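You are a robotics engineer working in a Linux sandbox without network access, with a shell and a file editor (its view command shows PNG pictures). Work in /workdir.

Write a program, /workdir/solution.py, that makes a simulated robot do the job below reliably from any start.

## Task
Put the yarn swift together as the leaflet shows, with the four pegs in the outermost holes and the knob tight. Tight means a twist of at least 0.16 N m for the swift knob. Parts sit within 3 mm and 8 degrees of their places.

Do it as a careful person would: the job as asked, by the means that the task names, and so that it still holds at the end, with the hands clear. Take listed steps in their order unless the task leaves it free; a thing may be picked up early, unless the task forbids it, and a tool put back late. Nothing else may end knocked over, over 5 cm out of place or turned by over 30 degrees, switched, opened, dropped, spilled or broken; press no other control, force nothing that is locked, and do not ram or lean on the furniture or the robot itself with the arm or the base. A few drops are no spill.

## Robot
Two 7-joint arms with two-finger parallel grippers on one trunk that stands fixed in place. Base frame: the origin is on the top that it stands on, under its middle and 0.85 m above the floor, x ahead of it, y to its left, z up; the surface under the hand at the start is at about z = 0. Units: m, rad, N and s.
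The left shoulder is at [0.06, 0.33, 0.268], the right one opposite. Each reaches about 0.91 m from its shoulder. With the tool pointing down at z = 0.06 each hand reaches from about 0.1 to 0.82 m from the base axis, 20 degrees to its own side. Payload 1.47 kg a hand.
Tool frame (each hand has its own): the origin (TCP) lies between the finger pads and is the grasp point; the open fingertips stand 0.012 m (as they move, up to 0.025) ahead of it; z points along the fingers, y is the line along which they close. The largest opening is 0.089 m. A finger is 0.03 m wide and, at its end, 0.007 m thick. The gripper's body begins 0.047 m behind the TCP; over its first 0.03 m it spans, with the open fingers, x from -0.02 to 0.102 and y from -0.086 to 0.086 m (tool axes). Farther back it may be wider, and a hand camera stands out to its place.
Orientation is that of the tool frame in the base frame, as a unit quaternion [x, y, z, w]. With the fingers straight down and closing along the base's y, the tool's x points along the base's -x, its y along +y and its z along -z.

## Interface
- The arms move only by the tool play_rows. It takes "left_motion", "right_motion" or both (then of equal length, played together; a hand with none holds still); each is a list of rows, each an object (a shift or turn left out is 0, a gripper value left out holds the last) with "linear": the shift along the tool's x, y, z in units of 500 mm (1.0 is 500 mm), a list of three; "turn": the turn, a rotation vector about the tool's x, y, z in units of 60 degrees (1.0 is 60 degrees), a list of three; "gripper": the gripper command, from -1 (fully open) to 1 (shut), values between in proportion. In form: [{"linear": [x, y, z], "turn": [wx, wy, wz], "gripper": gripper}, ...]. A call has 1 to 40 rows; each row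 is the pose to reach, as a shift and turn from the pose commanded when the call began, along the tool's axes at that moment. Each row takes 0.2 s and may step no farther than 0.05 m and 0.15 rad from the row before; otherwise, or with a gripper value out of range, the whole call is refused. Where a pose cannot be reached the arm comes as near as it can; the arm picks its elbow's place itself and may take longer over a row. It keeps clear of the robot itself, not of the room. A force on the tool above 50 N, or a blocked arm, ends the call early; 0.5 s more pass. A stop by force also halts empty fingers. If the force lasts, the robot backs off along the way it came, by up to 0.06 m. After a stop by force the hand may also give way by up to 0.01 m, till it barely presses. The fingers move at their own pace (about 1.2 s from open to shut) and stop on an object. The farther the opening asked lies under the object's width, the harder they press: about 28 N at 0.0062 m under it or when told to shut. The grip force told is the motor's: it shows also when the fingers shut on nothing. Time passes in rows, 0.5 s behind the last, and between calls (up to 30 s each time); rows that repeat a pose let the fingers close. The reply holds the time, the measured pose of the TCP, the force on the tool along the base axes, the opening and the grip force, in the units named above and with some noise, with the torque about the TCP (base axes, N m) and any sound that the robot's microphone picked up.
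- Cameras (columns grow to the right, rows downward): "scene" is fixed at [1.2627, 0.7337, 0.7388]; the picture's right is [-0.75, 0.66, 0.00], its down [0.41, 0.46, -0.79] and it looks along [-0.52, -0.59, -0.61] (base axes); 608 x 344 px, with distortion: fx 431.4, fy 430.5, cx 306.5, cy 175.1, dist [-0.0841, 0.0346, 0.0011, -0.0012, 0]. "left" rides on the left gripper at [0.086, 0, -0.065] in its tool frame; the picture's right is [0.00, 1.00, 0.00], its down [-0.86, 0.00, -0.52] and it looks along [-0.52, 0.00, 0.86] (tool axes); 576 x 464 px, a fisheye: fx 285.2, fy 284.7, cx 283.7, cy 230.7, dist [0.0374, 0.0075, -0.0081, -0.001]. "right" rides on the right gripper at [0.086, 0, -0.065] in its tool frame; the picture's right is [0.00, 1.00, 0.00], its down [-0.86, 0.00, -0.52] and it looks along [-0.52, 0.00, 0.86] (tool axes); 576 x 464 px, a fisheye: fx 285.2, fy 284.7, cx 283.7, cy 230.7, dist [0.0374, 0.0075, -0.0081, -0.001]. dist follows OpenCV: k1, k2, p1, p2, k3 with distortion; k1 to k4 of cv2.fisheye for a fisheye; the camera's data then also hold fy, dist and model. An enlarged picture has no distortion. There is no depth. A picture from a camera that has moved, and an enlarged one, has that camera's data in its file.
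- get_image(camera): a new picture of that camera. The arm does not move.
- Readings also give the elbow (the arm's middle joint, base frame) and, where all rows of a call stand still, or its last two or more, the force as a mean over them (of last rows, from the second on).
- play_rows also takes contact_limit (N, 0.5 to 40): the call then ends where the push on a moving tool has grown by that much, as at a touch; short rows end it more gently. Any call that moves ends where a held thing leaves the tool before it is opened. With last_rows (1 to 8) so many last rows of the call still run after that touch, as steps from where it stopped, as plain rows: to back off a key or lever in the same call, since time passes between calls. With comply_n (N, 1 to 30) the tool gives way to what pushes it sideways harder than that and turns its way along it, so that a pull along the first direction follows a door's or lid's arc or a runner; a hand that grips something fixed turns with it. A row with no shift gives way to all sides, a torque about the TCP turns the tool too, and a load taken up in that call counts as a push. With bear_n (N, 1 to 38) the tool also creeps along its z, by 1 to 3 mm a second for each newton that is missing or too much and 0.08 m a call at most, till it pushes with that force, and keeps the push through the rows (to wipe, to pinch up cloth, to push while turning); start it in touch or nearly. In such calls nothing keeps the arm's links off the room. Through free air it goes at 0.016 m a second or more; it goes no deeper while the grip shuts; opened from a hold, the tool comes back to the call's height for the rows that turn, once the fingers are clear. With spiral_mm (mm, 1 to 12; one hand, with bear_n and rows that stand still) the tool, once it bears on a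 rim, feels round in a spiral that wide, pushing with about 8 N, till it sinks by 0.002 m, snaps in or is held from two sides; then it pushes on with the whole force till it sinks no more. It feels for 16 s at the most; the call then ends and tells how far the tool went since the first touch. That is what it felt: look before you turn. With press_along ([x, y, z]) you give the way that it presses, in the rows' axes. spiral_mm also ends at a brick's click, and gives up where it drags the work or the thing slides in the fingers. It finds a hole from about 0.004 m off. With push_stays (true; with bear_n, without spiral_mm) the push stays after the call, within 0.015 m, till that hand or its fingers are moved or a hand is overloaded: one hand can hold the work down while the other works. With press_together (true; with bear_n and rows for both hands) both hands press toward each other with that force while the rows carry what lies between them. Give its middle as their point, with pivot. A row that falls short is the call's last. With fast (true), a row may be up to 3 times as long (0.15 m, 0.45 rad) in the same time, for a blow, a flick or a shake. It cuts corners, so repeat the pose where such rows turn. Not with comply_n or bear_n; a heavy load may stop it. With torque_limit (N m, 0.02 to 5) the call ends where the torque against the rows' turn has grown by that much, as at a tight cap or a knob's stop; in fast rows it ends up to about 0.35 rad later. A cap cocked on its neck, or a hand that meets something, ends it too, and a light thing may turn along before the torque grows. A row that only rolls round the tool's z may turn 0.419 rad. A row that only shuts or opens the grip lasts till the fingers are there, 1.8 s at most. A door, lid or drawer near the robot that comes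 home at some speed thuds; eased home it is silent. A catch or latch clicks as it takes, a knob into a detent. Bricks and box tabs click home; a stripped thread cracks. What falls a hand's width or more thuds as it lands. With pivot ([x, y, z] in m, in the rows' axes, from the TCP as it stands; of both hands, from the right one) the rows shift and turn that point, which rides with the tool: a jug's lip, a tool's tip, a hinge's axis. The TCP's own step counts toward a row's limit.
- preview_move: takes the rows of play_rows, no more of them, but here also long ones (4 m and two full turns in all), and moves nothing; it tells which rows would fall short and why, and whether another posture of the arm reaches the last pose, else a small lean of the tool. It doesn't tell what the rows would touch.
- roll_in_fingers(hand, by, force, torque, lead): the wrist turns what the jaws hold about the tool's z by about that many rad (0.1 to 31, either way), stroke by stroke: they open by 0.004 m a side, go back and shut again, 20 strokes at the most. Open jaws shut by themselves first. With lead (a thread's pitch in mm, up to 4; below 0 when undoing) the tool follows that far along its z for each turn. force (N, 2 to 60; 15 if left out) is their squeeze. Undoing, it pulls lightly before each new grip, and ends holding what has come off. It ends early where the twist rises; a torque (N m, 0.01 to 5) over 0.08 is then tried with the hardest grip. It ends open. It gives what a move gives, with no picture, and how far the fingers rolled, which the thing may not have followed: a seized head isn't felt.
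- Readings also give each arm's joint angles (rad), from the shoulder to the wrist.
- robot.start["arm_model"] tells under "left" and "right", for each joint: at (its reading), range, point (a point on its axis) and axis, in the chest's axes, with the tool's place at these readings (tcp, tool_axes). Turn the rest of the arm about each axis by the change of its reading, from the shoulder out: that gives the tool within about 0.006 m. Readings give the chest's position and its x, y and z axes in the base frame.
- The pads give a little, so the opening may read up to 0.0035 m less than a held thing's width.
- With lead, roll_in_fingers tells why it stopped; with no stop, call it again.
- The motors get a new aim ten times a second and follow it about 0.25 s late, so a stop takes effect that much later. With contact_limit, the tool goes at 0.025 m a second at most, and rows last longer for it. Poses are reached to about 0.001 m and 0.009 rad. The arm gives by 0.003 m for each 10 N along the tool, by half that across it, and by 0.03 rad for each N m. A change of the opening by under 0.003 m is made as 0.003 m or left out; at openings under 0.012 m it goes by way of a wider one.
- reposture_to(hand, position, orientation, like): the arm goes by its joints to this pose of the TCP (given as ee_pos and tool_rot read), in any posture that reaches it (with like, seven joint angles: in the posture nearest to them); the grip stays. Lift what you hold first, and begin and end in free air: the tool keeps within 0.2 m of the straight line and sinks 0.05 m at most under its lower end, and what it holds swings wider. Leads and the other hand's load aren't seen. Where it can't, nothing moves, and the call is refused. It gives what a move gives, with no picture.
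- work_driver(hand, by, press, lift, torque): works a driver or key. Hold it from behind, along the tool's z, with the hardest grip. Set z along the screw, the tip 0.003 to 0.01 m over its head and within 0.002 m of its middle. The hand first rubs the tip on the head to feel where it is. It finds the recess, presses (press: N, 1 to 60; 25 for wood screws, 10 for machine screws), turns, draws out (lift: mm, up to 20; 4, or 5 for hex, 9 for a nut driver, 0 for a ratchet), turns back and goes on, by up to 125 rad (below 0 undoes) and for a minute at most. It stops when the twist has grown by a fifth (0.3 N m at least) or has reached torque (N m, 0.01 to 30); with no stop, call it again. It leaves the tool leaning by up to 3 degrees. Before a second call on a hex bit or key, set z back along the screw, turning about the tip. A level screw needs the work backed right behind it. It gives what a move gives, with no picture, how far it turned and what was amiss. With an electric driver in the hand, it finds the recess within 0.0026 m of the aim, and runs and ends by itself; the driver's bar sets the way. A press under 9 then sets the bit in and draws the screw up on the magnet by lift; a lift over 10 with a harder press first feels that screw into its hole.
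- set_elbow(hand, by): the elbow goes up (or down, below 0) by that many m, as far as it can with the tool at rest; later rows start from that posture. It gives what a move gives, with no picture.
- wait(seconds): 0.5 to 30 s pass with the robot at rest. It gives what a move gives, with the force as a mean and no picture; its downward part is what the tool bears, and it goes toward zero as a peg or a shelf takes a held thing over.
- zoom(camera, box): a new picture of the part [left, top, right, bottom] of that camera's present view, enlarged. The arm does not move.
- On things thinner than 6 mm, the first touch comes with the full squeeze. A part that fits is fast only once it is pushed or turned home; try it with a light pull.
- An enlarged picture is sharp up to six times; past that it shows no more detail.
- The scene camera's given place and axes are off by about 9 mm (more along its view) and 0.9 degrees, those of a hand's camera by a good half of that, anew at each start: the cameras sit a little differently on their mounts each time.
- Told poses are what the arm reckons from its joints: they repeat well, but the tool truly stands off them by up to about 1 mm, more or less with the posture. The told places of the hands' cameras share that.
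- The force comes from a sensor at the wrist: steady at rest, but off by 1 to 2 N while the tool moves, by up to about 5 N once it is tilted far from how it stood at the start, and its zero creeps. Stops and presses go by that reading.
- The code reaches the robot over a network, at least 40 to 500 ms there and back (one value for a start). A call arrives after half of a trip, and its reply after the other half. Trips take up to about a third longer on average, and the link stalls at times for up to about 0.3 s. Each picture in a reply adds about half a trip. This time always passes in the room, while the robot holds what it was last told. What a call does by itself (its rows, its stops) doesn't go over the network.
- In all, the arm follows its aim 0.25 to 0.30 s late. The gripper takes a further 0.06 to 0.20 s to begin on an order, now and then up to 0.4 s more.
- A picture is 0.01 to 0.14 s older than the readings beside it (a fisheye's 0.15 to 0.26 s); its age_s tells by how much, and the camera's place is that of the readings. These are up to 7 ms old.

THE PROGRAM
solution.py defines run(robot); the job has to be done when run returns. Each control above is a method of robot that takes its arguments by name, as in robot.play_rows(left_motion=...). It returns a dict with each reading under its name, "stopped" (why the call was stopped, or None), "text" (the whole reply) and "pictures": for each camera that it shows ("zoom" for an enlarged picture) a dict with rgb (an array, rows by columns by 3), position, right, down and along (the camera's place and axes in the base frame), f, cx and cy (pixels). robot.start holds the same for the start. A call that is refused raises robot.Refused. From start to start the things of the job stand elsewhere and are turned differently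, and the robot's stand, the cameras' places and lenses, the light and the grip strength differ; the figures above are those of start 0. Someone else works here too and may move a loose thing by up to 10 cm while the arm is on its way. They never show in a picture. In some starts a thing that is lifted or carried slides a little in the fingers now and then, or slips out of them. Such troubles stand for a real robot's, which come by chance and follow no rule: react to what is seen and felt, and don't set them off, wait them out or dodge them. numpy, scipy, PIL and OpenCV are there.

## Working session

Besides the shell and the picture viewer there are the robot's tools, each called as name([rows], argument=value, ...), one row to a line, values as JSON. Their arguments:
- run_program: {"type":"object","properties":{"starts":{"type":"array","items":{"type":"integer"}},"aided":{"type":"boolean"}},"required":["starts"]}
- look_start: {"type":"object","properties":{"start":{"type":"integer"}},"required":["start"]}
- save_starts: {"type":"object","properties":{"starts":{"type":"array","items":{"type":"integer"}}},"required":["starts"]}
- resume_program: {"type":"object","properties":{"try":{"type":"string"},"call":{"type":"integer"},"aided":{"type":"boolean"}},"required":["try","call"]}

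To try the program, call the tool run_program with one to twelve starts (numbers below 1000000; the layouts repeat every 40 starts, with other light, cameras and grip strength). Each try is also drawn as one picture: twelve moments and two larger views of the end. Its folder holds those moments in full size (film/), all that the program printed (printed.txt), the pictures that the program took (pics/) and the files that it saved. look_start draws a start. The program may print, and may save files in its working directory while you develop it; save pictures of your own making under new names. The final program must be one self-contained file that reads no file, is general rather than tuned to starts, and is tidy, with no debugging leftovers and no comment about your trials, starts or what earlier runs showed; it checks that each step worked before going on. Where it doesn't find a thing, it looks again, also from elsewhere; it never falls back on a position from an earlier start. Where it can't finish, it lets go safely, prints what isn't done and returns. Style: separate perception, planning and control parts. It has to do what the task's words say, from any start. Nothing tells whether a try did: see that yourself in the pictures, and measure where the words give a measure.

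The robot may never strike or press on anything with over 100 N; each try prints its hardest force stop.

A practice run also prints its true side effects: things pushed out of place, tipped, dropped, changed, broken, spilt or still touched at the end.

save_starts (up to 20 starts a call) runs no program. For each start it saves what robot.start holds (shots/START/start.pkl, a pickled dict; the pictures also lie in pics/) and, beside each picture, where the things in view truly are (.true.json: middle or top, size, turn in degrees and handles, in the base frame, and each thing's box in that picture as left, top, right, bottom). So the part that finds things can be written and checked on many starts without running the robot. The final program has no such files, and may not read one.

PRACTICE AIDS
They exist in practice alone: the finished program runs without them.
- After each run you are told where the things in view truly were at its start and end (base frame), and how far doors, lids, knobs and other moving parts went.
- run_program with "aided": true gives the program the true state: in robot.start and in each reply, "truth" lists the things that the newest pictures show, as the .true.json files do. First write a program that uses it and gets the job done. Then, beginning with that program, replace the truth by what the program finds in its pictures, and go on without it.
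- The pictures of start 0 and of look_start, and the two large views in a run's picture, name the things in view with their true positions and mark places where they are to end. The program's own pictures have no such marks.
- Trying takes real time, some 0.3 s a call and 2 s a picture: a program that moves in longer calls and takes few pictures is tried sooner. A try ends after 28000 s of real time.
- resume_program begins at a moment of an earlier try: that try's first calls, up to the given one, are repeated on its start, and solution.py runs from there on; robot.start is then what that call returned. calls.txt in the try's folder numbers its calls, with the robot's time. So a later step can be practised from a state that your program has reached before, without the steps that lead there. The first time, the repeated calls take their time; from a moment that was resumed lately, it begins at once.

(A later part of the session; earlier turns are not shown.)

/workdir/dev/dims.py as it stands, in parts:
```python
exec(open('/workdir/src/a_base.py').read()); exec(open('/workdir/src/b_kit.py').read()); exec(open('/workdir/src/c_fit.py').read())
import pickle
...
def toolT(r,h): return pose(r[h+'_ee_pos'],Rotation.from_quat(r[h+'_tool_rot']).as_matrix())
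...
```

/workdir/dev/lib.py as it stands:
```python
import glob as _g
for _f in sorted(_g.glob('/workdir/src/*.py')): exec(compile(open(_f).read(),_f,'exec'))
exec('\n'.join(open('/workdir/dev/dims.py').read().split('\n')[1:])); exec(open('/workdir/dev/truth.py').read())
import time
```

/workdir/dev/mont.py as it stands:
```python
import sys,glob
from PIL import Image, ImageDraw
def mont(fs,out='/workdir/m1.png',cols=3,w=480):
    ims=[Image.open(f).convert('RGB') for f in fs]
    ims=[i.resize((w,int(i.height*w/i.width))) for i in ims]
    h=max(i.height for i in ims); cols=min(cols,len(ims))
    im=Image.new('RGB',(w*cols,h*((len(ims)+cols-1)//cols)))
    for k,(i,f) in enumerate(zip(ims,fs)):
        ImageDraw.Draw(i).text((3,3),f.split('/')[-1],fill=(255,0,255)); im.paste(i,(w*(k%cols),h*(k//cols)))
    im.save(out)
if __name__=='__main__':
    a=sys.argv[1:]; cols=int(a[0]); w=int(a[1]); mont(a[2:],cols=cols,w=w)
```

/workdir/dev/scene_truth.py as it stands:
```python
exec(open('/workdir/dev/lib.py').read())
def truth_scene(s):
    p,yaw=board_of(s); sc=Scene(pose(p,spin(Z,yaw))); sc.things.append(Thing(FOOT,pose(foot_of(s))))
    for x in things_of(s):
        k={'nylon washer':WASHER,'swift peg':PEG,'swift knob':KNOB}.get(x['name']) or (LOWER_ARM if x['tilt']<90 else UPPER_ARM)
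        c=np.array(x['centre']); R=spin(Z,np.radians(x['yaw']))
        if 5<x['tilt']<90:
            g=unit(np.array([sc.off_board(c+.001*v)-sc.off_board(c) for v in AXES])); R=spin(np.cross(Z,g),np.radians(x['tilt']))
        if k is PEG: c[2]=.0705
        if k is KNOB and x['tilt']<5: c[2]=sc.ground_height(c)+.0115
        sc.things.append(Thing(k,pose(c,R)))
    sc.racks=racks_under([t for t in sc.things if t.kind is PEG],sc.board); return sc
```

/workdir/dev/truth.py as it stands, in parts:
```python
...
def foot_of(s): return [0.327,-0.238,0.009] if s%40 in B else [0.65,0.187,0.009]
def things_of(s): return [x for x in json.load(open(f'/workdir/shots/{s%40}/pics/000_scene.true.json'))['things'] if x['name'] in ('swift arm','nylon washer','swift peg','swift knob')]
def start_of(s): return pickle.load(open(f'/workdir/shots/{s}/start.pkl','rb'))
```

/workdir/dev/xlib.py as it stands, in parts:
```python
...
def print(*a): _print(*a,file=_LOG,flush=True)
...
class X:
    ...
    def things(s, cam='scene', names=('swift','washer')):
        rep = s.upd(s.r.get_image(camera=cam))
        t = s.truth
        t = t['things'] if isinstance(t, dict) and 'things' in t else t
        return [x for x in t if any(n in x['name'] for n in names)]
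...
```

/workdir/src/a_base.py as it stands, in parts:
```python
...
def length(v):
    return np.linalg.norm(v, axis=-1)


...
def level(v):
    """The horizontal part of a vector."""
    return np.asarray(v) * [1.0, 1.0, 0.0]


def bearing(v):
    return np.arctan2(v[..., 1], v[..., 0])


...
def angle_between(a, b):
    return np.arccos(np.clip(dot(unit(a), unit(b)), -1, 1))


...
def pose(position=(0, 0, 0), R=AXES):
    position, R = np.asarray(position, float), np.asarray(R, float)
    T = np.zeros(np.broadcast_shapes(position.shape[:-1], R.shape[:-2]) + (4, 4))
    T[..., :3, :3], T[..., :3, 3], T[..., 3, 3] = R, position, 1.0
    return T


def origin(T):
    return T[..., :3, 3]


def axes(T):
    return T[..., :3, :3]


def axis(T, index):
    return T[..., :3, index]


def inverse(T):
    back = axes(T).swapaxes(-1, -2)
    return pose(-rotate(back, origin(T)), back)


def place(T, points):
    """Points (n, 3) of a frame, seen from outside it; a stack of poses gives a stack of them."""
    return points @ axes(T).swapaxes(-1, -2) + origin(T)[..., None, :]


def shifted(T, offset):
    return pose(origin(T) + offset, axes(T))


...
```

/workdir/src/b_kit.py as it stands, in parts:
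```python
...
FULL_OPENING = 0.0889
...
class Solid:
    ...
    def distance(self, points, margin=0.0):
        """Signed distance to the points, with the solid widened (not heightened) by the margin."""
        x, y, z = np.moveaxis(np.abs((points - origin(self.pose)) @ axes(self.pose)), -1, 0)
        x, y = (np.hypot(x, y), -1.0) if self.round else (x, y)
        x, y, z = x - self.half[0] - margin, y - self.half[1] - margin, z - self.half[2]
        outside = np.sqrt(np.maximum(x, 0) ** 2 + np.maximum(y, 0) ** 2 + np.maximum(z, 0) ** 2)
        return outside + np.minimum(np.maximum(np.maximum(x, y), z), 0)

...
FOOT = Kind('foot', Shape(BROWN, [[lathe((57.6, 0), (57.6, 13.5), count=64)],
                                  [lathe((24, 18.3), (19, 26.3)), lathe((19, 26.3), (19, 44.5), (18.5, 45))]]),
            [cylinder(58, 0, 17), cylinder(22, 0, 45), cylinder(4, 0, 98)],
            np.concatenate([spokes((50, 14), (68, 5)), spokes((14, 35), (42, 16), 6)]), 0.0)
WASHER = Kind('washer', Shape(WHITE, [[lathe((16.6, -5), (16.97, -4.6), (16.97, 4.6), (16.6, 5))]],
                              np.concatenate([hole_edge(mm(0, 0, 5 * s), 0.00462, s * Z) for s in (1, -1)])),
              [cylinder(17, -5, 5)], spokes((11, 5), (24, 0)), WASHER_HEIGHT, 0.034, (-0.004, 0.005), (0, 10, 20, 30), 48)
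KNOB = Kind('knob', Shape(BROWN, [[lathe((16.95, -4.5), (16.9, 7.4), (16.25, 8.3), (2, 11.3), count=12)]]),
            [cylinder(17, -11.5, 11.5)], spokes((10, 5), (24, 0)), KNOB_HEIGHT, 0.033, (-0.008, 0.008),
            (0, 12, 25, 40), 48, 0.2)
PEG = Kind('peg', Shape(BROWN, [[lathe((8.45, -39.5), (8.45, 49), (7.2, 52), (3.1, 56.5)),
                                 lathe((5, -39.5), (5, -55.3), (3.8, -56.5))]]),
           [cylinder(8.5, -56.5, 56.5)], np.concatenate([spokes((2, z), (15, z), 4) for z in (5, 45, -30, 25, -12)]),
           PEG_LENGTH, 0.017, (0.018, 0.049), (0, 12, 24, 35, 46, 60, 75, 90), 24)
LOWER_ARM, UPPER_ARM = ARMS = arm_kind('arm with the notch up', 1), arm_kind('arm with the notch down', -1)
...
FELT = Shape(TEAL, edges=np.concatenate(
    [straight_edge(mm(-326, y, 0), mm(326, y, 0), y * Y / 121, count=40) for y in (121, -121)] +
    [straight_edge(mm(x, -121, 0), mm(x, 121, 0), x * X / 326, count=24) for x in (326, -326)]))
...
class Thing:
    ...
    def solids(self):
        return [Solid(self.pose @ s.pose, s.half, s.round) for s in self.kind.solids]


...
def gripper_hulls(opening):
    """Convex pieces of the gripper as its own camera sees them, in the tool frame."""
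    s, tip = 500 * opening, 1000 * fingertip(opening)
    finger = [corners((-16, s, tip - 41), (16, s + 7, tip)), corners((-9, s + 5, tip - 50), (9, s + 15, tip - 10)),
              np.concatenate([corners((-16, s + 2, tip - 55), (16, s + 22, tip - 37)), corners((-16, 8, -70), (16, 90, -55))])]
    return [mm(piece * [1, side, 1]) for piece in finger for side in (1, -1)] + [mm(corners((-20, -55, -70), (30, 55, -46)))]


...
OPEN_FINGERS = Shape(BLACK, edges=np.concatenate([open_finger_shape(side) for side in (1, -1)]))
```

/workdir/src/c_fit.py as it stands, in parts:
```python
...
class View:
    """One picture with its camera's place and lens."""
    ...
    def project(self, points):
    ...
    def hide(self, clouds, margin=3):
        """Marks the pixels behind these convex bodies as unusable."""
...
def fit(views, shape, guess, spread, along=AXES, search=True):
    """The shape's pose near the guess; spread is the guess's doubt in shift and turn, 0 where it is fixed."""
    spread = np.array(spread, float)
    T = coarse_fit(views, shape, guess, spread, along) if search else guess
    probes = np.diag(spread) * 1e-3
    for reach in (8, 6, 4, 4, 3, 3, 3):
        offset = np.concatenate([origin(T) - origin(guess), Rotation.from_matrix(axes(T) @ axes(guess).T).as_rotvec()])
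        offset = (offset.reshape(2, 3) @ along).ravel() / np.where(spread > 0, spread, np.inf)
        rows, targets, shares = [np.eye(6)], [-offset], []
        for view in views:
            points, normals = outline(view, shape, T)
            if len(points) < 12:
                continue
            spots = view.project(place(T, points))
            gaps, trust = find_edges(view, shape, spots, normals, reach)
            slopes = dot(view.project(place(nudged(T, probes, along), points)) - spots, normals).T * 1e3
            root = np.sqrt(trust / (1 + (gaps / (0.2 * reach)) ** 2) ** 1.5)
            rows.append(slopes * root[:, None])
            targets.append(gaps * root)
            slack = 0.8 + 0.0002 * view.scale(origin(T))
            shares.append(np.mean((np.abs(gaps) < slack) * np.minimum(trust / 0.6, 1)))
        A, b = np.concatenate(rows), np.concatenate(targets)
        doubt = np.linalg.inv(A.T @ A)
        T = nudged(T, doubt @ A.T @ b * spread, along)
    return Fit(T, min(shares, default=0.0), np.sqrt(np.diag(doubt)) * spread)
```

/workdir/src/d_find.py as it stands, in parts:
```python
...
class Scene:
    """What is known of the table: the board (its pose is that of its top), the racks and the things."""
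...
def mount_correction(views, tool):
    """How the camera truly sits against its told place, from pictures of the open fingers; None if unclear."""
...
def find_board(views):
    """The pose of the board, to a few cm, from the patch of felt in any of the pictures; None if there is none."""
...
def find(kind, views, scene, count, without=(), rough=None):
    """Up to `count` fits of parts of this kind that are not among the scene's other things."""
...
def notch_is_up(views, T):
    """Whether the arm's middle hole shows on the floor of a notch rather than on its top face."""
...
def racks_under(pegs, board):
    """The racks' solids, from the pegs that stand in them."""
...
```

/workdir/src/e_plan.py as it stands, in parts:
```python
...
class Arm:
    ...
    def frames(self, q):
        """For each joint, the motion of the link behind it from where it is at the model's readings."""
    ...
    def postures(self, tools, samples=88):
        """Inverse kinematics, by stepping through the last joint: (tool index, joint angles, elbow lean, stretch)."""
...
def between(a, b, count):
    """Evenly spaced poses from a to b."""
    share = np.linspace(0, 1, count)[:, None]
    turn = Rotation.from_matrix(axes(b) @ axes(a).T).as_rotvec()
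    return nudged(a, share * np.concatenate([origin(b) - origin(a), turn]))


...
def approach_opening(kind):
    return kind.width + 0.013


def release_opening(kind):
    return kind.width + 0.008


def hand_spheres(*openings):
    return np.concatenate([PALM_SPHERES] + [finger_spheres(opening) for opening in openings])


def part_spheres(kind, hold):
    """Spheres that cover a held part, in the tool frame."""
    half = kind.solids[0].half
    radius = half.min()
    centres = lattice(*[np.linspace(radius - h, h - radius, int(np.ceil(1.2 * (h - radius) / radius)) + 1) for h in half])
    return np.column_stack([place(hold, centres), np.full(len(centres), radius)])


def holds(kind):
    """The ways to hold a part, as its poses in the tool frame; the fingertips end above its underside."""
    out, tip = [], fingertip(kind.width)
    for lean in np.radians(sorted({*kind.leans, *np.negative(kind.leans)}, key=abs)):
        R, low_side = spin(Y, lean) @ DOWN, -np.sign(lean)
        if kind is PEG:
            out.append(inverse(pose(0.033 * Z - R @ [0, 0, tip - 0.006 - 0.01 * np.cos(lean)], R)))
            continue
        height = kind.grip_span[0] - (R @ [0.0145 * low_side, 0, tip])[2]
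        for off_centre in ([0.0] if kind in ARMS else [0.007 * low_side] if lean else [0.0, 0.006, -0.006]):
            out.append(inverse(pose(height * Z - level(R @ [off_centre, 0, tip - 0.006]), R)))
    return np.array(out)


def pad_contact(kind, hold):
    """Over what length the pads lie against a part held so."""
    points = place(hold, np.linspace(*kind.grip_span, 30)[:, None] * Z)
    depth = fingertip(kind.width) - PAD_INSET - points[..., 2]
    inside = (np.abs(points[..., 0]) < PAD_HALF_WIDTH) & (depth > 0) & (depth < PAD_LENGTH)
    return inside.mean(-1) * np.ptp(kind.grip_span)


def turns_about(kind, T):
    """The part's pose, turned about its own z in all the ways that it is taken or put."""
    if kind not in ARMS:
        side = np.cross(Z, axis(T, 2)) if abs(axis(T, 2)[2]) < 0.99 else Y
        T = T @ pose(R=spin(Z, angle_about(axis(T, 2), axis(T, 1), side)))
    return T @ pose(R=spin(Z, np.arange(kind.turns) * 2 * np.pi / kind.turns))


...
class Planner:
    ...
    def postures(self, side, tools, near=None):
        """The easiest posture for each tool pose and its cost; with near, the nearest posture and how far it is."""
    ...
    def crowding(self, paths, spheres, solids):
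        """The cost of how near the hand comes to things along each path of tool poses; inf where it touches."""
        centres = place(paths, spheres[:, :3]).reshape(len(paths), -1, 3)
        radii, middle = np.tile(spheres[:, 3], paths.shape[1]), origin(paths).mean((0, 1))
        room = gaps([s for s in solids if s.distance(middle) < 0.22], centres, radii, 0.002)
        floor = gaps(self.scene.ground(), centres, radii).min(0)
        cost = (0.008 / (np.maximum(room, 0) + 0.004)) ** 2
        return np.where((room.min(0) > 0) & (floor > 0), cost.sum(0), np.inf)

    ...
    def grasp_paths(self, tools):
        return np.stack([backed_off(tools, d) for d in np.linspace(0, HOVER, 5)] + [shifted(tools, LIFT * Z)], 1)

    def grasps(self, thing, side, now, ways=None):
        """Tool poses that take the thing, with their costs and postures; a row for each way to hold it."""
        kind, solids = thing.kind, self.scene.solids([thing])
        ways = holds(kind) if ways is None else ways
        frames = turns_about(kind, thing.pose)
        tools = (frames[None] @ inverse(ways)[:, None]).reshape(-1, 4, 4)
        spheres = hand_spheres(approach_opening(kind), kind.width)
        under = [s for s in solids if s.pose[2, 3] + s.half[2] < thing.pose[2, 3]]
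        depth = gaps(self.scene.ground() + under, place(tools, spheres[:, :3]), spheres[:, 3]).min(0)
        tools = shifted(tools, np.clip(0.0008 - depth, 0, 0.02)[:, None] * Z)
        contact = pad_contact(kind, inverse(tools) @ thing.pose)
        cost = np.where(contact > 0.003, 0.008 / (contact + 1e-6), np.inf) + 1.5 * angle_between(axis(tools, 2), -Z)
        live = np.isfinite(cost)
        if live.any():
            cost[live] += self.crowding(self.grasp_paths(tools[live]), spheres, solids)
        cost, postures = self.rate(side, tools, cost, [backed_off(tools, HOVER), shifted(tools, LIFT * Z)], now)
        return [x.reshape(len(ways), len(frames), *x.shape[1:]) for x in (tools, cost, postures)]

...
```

```bash
cd /workdir && grep -A9 "^28" /tmp/o2.txt | cut -c1-150; python3 - <<'E'
exec(open('/workdir/dev/scene_truth.py').read())
for x in things_of(28): print(x['name'],x['centre'],x['tilt'])
E
python3 /tmp/t7.py 0 >/dev/null; python3 dev/mont.py 2 600 shots/28/pics/000_left.png shots/28/pics/000_scene.png
```

```text
28 angle 37.5 5.080680847167969
washer   [0.74 0.16] left 5.8 yaw   15 tilt -10 [-0.06  0.89  0.54  1.23 -0.59  1.02 -2.31] -> ('yaw   37 tilt -10', '2.1') 0.6s
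notch up [0.75 0.28] left 5.8 yaw  180 tilt   0 [-0.17  0.99  0.48  0.97 -0.42  1.26  0.24] -> ('yaw -143 tilt   0', '2.1') 0.0s
tch down [0.55 0.34] left 5.1 yaw   -0 tilt   0 [-0.95  0.38  0.98  2.11 -0.41  0.86 -2.87] -> ('yaw  127 tilt   0', '3.0') 0.0s
washer [0.38 0.18 0.01] NONE
knob     [0.45 0.24] left 4.0 yaw   98 tilt   0 [ 1.73 -0.58 -1.49  2.43 -0.76  0.92 -0.66] -> ('yaw  128 tilt   0', '1.3') 0.6s
peg      [0.42 0.19] left 1.3 yaw   -0 tilt   0 [ 1.64 -0.55 -1.16  2.36 -0.57  1.09 -2.31] -> ('yaw   45 tilt   0', '0.4') 1.0s
peg      [0.49 0.19] left 2.1 yaw   -0 tilt   0 [ 1.98 -0.26 -1.6   2.15 -0.31  1.   -2.59] -> ('yaw   30 tilt   0', '1.4') 0.9s
peg      [0.81 0.19] left 3.7 yaw  135 tilt  24 [-0.21  0.79  0.47  1.25 -0.08  0.83 -0.66] -> ('yaw  150 tilt  24', '1.1') 0.3s
peg      [0.88 0.19] left 5.3 yaw  165 tilt  35 [-0.25  0.89  0.59  1.29 -0.66  0.51  0.24] -> ('yaw  120 tilt  35', '2.1') 0.2s
swift arm [0.75, 0.282, 0.019] 0
swift arm [0.55, 0.34, 0.019] 180
nylon washer [0.745, 0.157, 0.014] 0
nylon washer [0.38, 0.185, 0.014] 0
swift peg [0.875, 0.187, 0.071] 0
swift peg [0.805, 0.187, 0.071] 0
swift peg [0.495, 0.187, 0.071] 0
swift peg [0.425, 0.187, 0.071] 0
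swift knob [0.447, 0.238, 0.021] 0
```

View /workdir/m1.png

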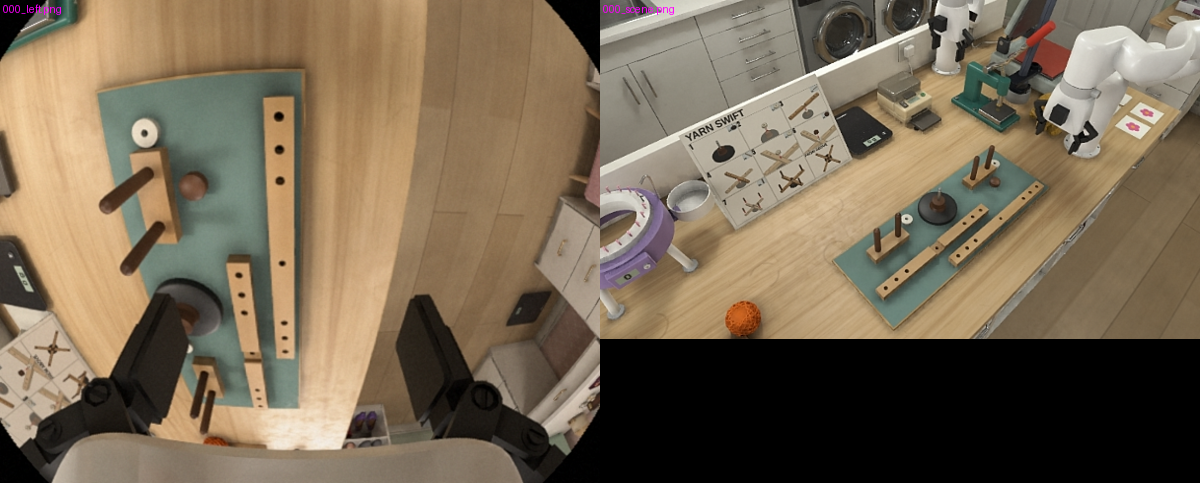

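```bash
cd /workdir && sed -i 's/(0, 10, 20, 30), 48)/(0, 8, 15, 22, 30), 48)/' src/b_kit.py && sed -i 's/\[0.007 \* low_side\] if lean else/[0.002 * low_side, 0.008 * low_side] if lean else/' src/e_plan.py && python3 /tmp/t7.py 28 0 | grep -E "washer|knob|angle" | cut -c1-150
cat > src/f_control.py <<'E'


# ======================================================================================
# Control: one hand
# ======================================================================================

class Trouble(Exception):
    """A step did not go as planned; the job looks again and tries anew."""


class Slipped(Trouble):
    """The part has left the fingers."""


class Impossible(Exception):
    """The job cannot be finished."""


class Link:
    """The robot, with its newest readings."""

    def __init__(self, robot):
        self.robot, self.readings = robot, robot.start

    def call(self, name, **arguments):
        reply = getattr(self.robot, name)(**arguments)
        if 'left_ee_pos' in reply:
            self.readings = reply
        return reply


class Hand:
    def __init__(self, link, side):
        self.link, self.side = link, side
        self.lens = View(link.robot.start['pictures'][side])
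        self.told_mount = inverse(self.tool) @ self.lens.pose
        self.correction = np.eye(4)         # from the camera's told place to its true one
        self.calibrated = False
        self.thing, self.hold = None, None  # what the fingers hold, and its pose in the tool frame

    def reading(self, name):
        return np.array(self.link.readings[f'{self.side}_{name}'], float)

    @property
    def tool(self):
        return pose(self.reading('ee_pos'), Rotation.from_quat(self.reading('tool_rot')).as_matrix())

    @property
    def joints(self):
        return self.reading('joint angles')

    @property
    def opening(self):
        return float(np.clip(self.reading('width'), 0, FULL_OPENING))

    @property
    def mount(self):
        return self.told_mount @ self.correction

    def spheres(self):
        """Spheres that cover the hand and its load, in the tool frame."""
        load = [part_spheres(self.thing.kind, self.hold)] if self.thing else []
        return np.concatenate([hand_spheres(self.opening), *load])

    def act(self, name, **arguments):
        """Makes a call that moves this hand and tells why it was stopped, if it was."""
        try:
            reply = self.link.call(name, **arguments)
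        except self.link.robot.Refused as refusal:
            raise Trouble(f'{name} was refused: {refusal}') from None
        if self.thing:
            self.thing.pose = self.tool @ self.hold
            if self.opening < self.thing.kind.width - 0.007 or 'left the tool' in (reply['stopped'] or ''):
                self.thing = None
                raise Slipped('the part slipped out of the fingers')
        return reply['stopped']

    def play(self, targets, **options):
        """Goes through these tool poses, a row for each."""
        rows = [{'linear': (origin(T) / 0.5).tolist(), 'turn': (rotation_vector(T) / np.radians(60)).tolist()}
                for T in inverse(self.tool) @ np.array(targets)]
        return self.act('play_rows', **{f'{self.side}_motion': rows}, **options)

    def slide(self, target, step=0.03, **options):
        """Goes straight to the tool pose, by at most that step in each row."""
        change = inverse(self.tool) @ target
        count = np.clip(np.ceil(max(length(origin(change)) / step, length(rotation_vector(change)) / 0.11)), 1, 40)
        return self.play(between(self.tool, target, int(count) + 1)[1:], **options)

    def move(self, target, step=0.03):
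        """Slides through free air."""
        stopped = self.slide(target, step)
        if stopped or length(origin(self.tool) - origin(target)) > 0.008:
            raise Trouble(f'the hand did not get there: {stopped}')

    def swing(self, target, posture):
        """Goes by the joints to the tool pose, in that posture."""
        stopped = self.act('reposture_to', hand=self.side, position=origin(target).tolist(), like=posture.tolist(),
                           orientation=Rotation.from_matrix(axes(target)).as_quat().tolist())
        if stopped:
            raise Trouble(f'the arm did not get there: {stopped}')

    def line_up(self, target, point=np.zeros(3), tolerance=0.0003):
        """Brings a point of the tool frame to its place in the target pose.

        The joints stick a little, but alike on like moves; so each try comes down from above and makes up for the last miss.
        """
        self.move(target)
        for _ in range(4):
            miss = origin(target @ pose(point)) - origin(self.tool @ pose(point))
            if length(level(miss)) < tolerance:
                break
            self.play([shifted(self.tool, miss + height * Z) for height in (0.004, 0.008, 0.008, 0.004, 0.0)])

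    def grip(self, opening):
        command = float(np.clip(1 - 2 * opening / FULL_OPENING, -1, 1))
        self.act('play_rows', **{f'{self.side}_motion': [{'gripper': command}]})

    def release(self):
        kind, self.thing = self.thing.kind, None
        self.grip(release_opening(kind))

    def rest(self):
        """Lets the arm settle and tells the force on the tool."""
        self.act('wait', seconds=0.5)
        return self.reading('contact_force')

    def view(self, points=None):
        """A picture from where the hand stands, with the fingers still in it; enlarged round the points if there are any."""
        if points is None:
            return View(self.link.call('get_image', camera=self.side)['pictures'][self.side], self.correction)
        self.lens.pose = self.tool @ self.mount
        size = np.array(self.lens.clear.shape[::-1])
        pixels = np.clip(self.lens.project(points), 0, size)
        half = np.clip(np.ptp(pixels, axis=0).max() / 2 + 12, 48, 180)
        centre = np.clip((pixels.min(0) + pixels.max(0)) / 2, half, size - half)
        box = [int(value) for value in (*(centre - half), *(centre + half))]
        return View(self.link.call('zoom', camera=self.side, box=box)['pictures']['zoom'], self.correction)

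    def look(self, points=None):
        """A view with the gripper masked."""
        return self.view(points).hide([place(self.tool, hull) for hull in gripper_hulls(self.opening)])

    def calibrate(self):
        """Finds how the camera sits on its mount, by the open fingers."""
        fingers = np.split(place(self.tool, OPEN_FINGERS.edges[:, 0]), 2)
        change = mount_correction([self.view(points) for points in fingers], self.tool)
        if change is not None:
            self.correction, self.calibrated = self.correction @ change, True
E
python3 - <<'E'
p='/workdir/src/a_base.py'; s=open(p).read()
s=s.replace('''def inverse(T):''','''def rotation_vector(T):
    return Rotation.from_matrix(axes(T)).as_rotvec()


def inverse(T):''')
open(p,'w').write(s)
p='/workdir/src/e_plan.py'; s=open(p).read()
s=s.replace("turn = Rotation.from_matrix(axes(b) @ axes(a).T).as_rotvec()","turn = rotation_vector(b @ inverse(a))")
open(p,'w').write(s)
p='/workdir/src/c_fit.py'; s=open(p).read()
s=s.replace("Rotation.from_matrix(axes(T) @ axes(guess).T).as_rotvec()","rotation_vector(T @ inverse(guess))")
open(p,'w').write(s)
E
cat > /tmp/t10.py <<'E'
exec(open('/workdir/dev/lib.py').read())
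# finders on the survey-like raw views
for f,s in (('runs/014_start0',0),('runs/015_start5',5),('runs/015_start17',17),('runs/015_start20',20)):
    data=pickle.load(open(f+'/data.pkl','rb')); st=start_of(s)
    d=[d for d in data if d['tag']=='fingers' and d['hand']=='left'][0]
    C=mount_correction([View(d['pic'])],toolT(d['read'],'left'))
    views=[View(d['pic'],C).hide([place(toolT(d['read'],'left'),h) for h in gripper_hulls(.0889)]) for d in data if d['tag']=='raw'][::2]
    t0=time.time(); b=find_board(views); r=fit(views,FELT,b,[.02,.02,0,0,0,.04]); print(s,'board',origin(b),origin(r.pose)*1000,np.degrees(bearing(axis(r.pose,0))),'%.2f'%r.support,'%.1fs'%(time.time()-t0))
    sc=Scene(r.pose); tr=[np.array(x['centre']) for x in things_of(s)]+[np.array(foot_of(s))]
    for k,n in ((FOOT,1),(PEG,4),(LOWER_ARM,2),(WASHER,2),(KNOB,1)):
        t0=time.time(); F=find(k,views,sc,n)
        for x in F:
            e=min((origin(x.pose)-t for t in tr),key=length); print('   ',k.name[:8],origin(x.pose),'err',(e*1000).round(1),'sup %.2f'%x.support,'tilt %.0f'%np.degrees(angle_between(axis(x.pose,2),Z)),notch_is_up(views,x.pose) if k in ARMS else '')
            sc.things.append(Thing(k,x.pose))
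        if len(F)<n: print('   MISSING',k.name)
        if k is PEG: sc.racks=racks_under([t for t in sc.things if t.kind is PEG],sc.board)
        print('      %.1fs'%(time.time()-t0))
E
python3 /tmp/t10.py
```

```text
28 angle 37.5 7.591551780700684
washer   [0.74 0.16] left 5.7 yaw   15 tilt  -8 [ 0.01  0.88  0.43  1.19 -0.46  1.04 -2.38] -> ('yaw   30 tilt  -8', '2.0') 1.6s
washer [0.38 0.18 0.01] NONE
knob     [0.45 0.24] left 4.0 yaw   98 tilt   0 [ 1.73 -0.58 -1.49  2.43 -0.76  0.92 -0.66] -> ('yaw  128 tilt   0', '1.3') 1.6s
0 angle 59.99999999999999 8.395797967910767
washer   [0.76 0.18] left 12.5 yaw  158 tilt   0 [ 0.01  1.1   0.5   0.77 -0.45  1.35 -0.03] -> ('yaw  143 tilt   0', '2.1') 0.9s
washer   [0.54 0.13] left 5.6 yaw  -15 tilt   0 [-0.31  0.44  0.77  1.99 -0.4   0.87 -2.73] -> ('yaw   63 tilt   0', '2.8') 1.6s
knob     [0.41 0.24] left 3.7 yaw   75 tilt   0 [ 1.61 -0.72 -1.35  2.54 -0.87  1.   -0.93] -> ('yaw  152 tilt   0', '1.3') 1.6sTraceback (most recent call last):
  File "/tmp/t10.py", line 7, in <module>
    views=[View(d['pic'],C).hide([place(toolT(d['read'],'left'),h) for h in gripper_hulls(.0889)]) for d in data if d['tag']=='raw'][::2]
           ~~~~^^^^^^^^^^^^
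  File "/workdir/src/c_fit.py", line 12, in __init__
    self.pose = pose(picture['position'], Rotation.from_matrix(told).as_matrix()) @ correction
                ~~~~~~~~~~~~~~~~~~~~~~~~~~~~~~~~~~~~~~~~~~~~~~~~~~~~~~~~~~~~~~~~~~^~~~~~~~~~~~
ValueError: matmul: Input operand 1 does not have enough dimensions (has 0, gufunc core with signature (n?,k),(k,m?)->(n?,m?) requires 1)
```

```bash
cd /workdir && cat > /tmp/t8.py <<'E'
exec(open('/workdir/dev/scene_truth.py').read())
s=28; st=start_of(s); sc=truth_scene(s); P=Planner(st,sc); J={h:np.array(st[h+'_joint angles']) for h in SIDES}
thing=[t for t in sc.things if t.kind is WASHER and t.pose[0,3]<.4][0]
kind=WASHER; solids=sc.solids([thing]); ways=holds(kind); frames=turns_about(kind,thing.pose)
tools=(frames[None] @ inverse(ways)[:, None]).reshape(-1, 4, 4)
spheres = hand_spheres(approach_opening(kind), kind.width)
paths=P.grasp_paths(tools); c=place(paths,spheres[:,:3])
G=np.array([(s_.distance(c,0.002)-spheres[:,3]) for s_ in solids]); m=G.min((0,2,3))
for i in np.argsort(-m)[:8]:
    T=tools[i]; k=np.unravel_index(G[:,i].argmin(),G[:,i].shape)
    print('yaw %4.0f tilt %3.0f'%(np.degrees(bearing(-axis(T,0))),np.degrees(np.arcsin(axis(T,0)[2]))),'%.1f'%(m[i]*1000),origin(solids[k[0]].pose),k[1],spheres[k[2]]*1000,pad_contact(kind,inverse(T)@thing.pose)*1000,P.postures('left',T[None])[1])
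for f in ('runs/014_start0','runs/015_start5','runs/015_start17','runs/015_start20'):
  for d in pickle.load(open(f+'/data.pkl','rb')):
    if d['tag']=='fingers' and d['read'][d['hand']+'_width']>.085:
        r=fit([View(d['pic'])],OPEN_FINGERS,toolT(d['read'],d['hand']),[.006]*3+[.012]*3); print(f,d['hand'],'%.2f'%r.support,vec(inverse(toolT(d['read'],d['hand']))@r.pose))
E
python3 /tmp/t8.py
```

```text
yaw  180 tilt  30 0.7 [0.46 0.19 0.02] 0 [ 12.5  -20.5   20.62   3.5 ] 2.4000000000000004 [3.45]
yaw    0 tilt -30 0.7 [0.46 0.19 0.02] 0 [-12.5   20.5   20.62   3.5 ] 2.4000000000000004 [3.48]
yaw  180 tilt  22 0.1 [0.46 0.19 0.02] 0 [ 12.5  -20.5   20.62   3.5 ] 3.0 [0.84]
yaw    0 tilt -22 0.1 [0.46 0.19 0.02] 0 [-12.5   20.5   20.62   3.5 ] 3.0 [1.29]
yaw    0 tilt -15 -0.2 [0.46 0.19 0.02] 0 [-12.5   20.5   20.62   3.5 ] 4.2 [0.52]
yaw  180 tilt   8 -1.3 [0.42 0.19 0.07] 0 [ 70.   0. -99.  18.] 5.4 [0.11]
yaw  158 tilt   0 -1.8 [0.46 0.19 0.02] 0 [ 12.5  -27.    19.25   3.5 ] 6.900000000000001 [0.]
yaw  172 tilt  30 -1.9 [0.46 0.19 0.02] 0 [ 12.5  -20.5   20.62   3.5 ] 2.4000000000000004 [4.14]
runs/014_start0 right 1.00 [ 5.08 -0.11 -4.26  0.46 -0.13 -0.13]
runs/014_start0 left 0.96 [-5.46  1.68 -2.85  0.17 -0.39 -0.44]
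runs/015_start5 right 0.95 [ 6.77  5.34 -4.83  0.02  0.22  0.05]
runs/015_start5 left 0.99 [ 3.78  2.25  2.98 -0.22  0.13 -0.22]
runs/015_start5 left 0.99 [ 3.78  2.25  3.08 -0.22  0.13 -0.22]
runs/015_start17 right 0.98 [-0.08  4.8  -0.68 -0.14 -0.04 -0.11]
runs/015_start17 left 0.95 [ 0.84 -4.76  5.44 -0.17  0.16  0.19]
runs/015_start17 left 0.95 [ 1.23 -4.89  5.03 -0.15  0.14  0.18]
runs/015_start20 right 0.93 [-1.87  3.11  0.22 -0.3  -0.16 -0.02]
runs/015_start20 left 0.96 [ 1.04 -1.76  8.29  0.07  0.34  0.26]
runs/015_start20 left 0.96 [ 1.04 -1.75  8.29  0.09  0.36  0.28]
```

```bash
cd /workdir && python3 - <<'E'
p='/workdir/src/e_plan.py'; s=open(p).read()
s=s.replace("""        for off_centre in ([0.0] if kind in ARMS else [0.002 * low_side, 0.008 * low_side] if lean else [0.0, 0.006, -0.006]):
""","""        for off_centre in [0.0] if kind in ARMS else mm(0, 4, 8) * low_side if lean else mm(0, 6, -6):
""")
s=s.replace("contact > 0.003,","contact > 0.0025,").replace("centres, radii, 0.002)","centres, radii, 0.0015)")
open(p,'w').write(s)
E
python3 /tmp/t7.py 28 0 | grep -E "washer|knob|angle" | cut -c1-150; sed -i "s/and d\['hand'\]=='left'\]/and d['hand']=='left' and d['read']['left_width']>.085]/" /tmp/t10.py; python3 /tmp/t10.py
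```

```text
28 angle 37.5 8.605602502822876
washer   [0.74 0.16] left 5.6 yaw   15 tilt  -8 [ 0.01  0.87  0.42  1.21 -0.46  1.03 -2.38] -> ('yaw   30 tilt  -8', '1.8') 2.4s
washer   [0.38 0.18] left 9.0 yaw    0 tilt -15 [ 1.58 -0.84 -1.15  2.8  -1.23  0.95 -1.76] -> ('yaw   39 tilt -15', '3.0') 1.3s
knob     [0.45 0.24] left 3.9 yaw   98 tilt   0 [ 1.73 -0.58 -1.49  2.43 -0.76  0.92 -0.66] -> ('yaw  128 tilt   0', '1.3') 2.4s
0 angle 59.99999999999999 9.647659540176392
washer   [0.76 0.18] left 11.5 yaw  158 tilt   0 [ 0.01  1.1   0.5   0.77 -0.45  1.35 -0.03] -> ('yaw  143 tilt   0', '2.1') 1.6s
washer   [0.54 0.13] left 5.5 yaw  -15 tilt   0 [-0.31  0.44  0.77  1.99 -0.4   0.87 -2.73] -> ('yaw   63 tilt   0', '2.8') 2.3s
knob     [0.41 0.24] left 3.6 yaw   75 tilt   0 [ 1.61 -0.72 -1.35  2.54 -0.87  1.   -0.93] -> ('yaw  152 tilt   0', '1.3') 1.8s
0 board [0.64 0.24 0.01] [648.84 242.89   9.  ] 0.05328348902770474 0.30 0.3s
   MISSING foot
      0.5s
    peg [0.49 0.19 0.07] err [-2.  -1.7 -2.4] sup 0.89 tilt 0 
    peg [0.81 0.19 0.07] err [ 0.6 -1.2  0.2] sup 0.82 tilt 5 
    peg [0.49 0.19 0.07] err [-2.1 -1.7 -2.6] sup 0.80 tilt 0 
    peg [0.82 0.19 0.07] err [13.9 -1.3 -0.5] sup 0.79 tilt 0 
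      1.6s
   MISSING arm with the notch up
      2.8s
    washer [0.76 0.18 0.01] err [ 4.  -2.2 -1.9] sup 0.63 tilt 18 
   MISSING washer
      6.1s
    knob [0.4  0.24 0.01] err [-4.1 -1.5 -6.6] sup 0.71 tilt 8 
      3.7s
5 board [0.64 0.24 0.01] [648.39 242.21   9.  ] -0.1065231224510282 0.40 0.3s
    foot [0.65 0.19 0.01] err [-0.1 -0.8 -2.5] sup 0.79 tilt 0 
      0.6s
    peg [0.42 0.19 0.07] err [-0.8  0.1 -0.5] sup 0.88 tilt 0 
    peg [0.8  0.19 0.07] err [-1.5 -1.2 -0.4] sup 0.85 tilt 0 
    peg [0.49 0.19 0.07] err [-1.1 -0.8 -1.4] sup 0.76 tilt 0 
    peg [0.49 0.19 0.07] err [-1.1 -0.9 -1.4] sup 0.76 tilt 0 
      1.7s
    arm with [0.75 0.28 0.02] err [-0.2 -0.3 -2.8] sup 0.90 tilt 0 True
    arm with [0.79 0.28 0.02] err [35.1 -0.4 -3.2] sup 0.64 tilt 0 False
      2.4s
    washer [0.6  0.43 0.  ] err [ 0.3  2.9 -2. ] sup 0.70 tilt 18 
    washer [0.75 0.15 0.01] err [ 2.4 -2.7 -1.2] sup 0.68 tilt 19 
      2.8s
    knob [0.83 0.18 0.02] err [ 24.9  -4.4 -49.3] sup 0.77 tilt 83 
      1.8s
17 board [0.64 0.24 0.01] [649.26 241.48   9.  ] -0.06993509535580875 0.49 0.3s
    foot [0.65 0.19 0.01] err [-0.1 -1.4 -2.3] sup 0.60 tilt 0 
      0.6s
    peg [0.8  0.19 0.07] err [-0.8 -1.6 -0.2] sup 0.83 tilt 0 
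    peg [0.42 0.19 0.07] err [-2.5 -1.  -1.2] sup 0.80 tilt 0 
    peg [0.49 0.19 0.07] err [-2.5 -1.7 -1.9] sup 0.74 tilt 0 
    peg [0.49 0.19 0.07] err [-2.5 -1.8 -2. ] sup 0.72 tilt 0 
      1.6s
    arm with [0.75 0.28 0.02] err [-0.5 -0.6 -2.7] sup 0.76 tilt 0 True
   MISSING arm with the notch up
      2.7s
   MISSING washer
      3.4s
   MISSING knob
      2.3s
20 board [0.64 0.24 0.01] [651.  241.6   9. ] -0.1963435772509492 0.61 0.3s
    foot [0.65 0.19 0.01] err [0.7 0.1 0.6] sup 0.81 tilt 0 
      0.3s
    peg [0.5  0.19 0.07] err [0.2 0.4 0.4] sup 0.88 tilt 0 
    peg [0.5  0.19 0.07] err [0.3 0.3 0.2] sup 0.85 tilt 0 
    peg [0.81 0.19 0.07] err [ 3.  -0.8 -0.4] sup 0.85 tilt 0 
    peg [0.83 0.19 0.06] err [ 27.6  -1.9 -15.6] sup 0.84 tilt 3 
      1.5s
    arm with [0.55 0.34 0.02] err [1.2 0.1 0.7] sup 0.70 tilt 0 False
    arm with [0.75 0.28 0.02] err [ 1.  -0.5  0.9] sup 0.69 tilt 0 True
      2.7s
   MISSING washer
      3.0s
    knob [0.55 0.22 0.02] err [ 0.9  0.3 -1. ] sup 0.88 tilt 0 
      1.2s
```

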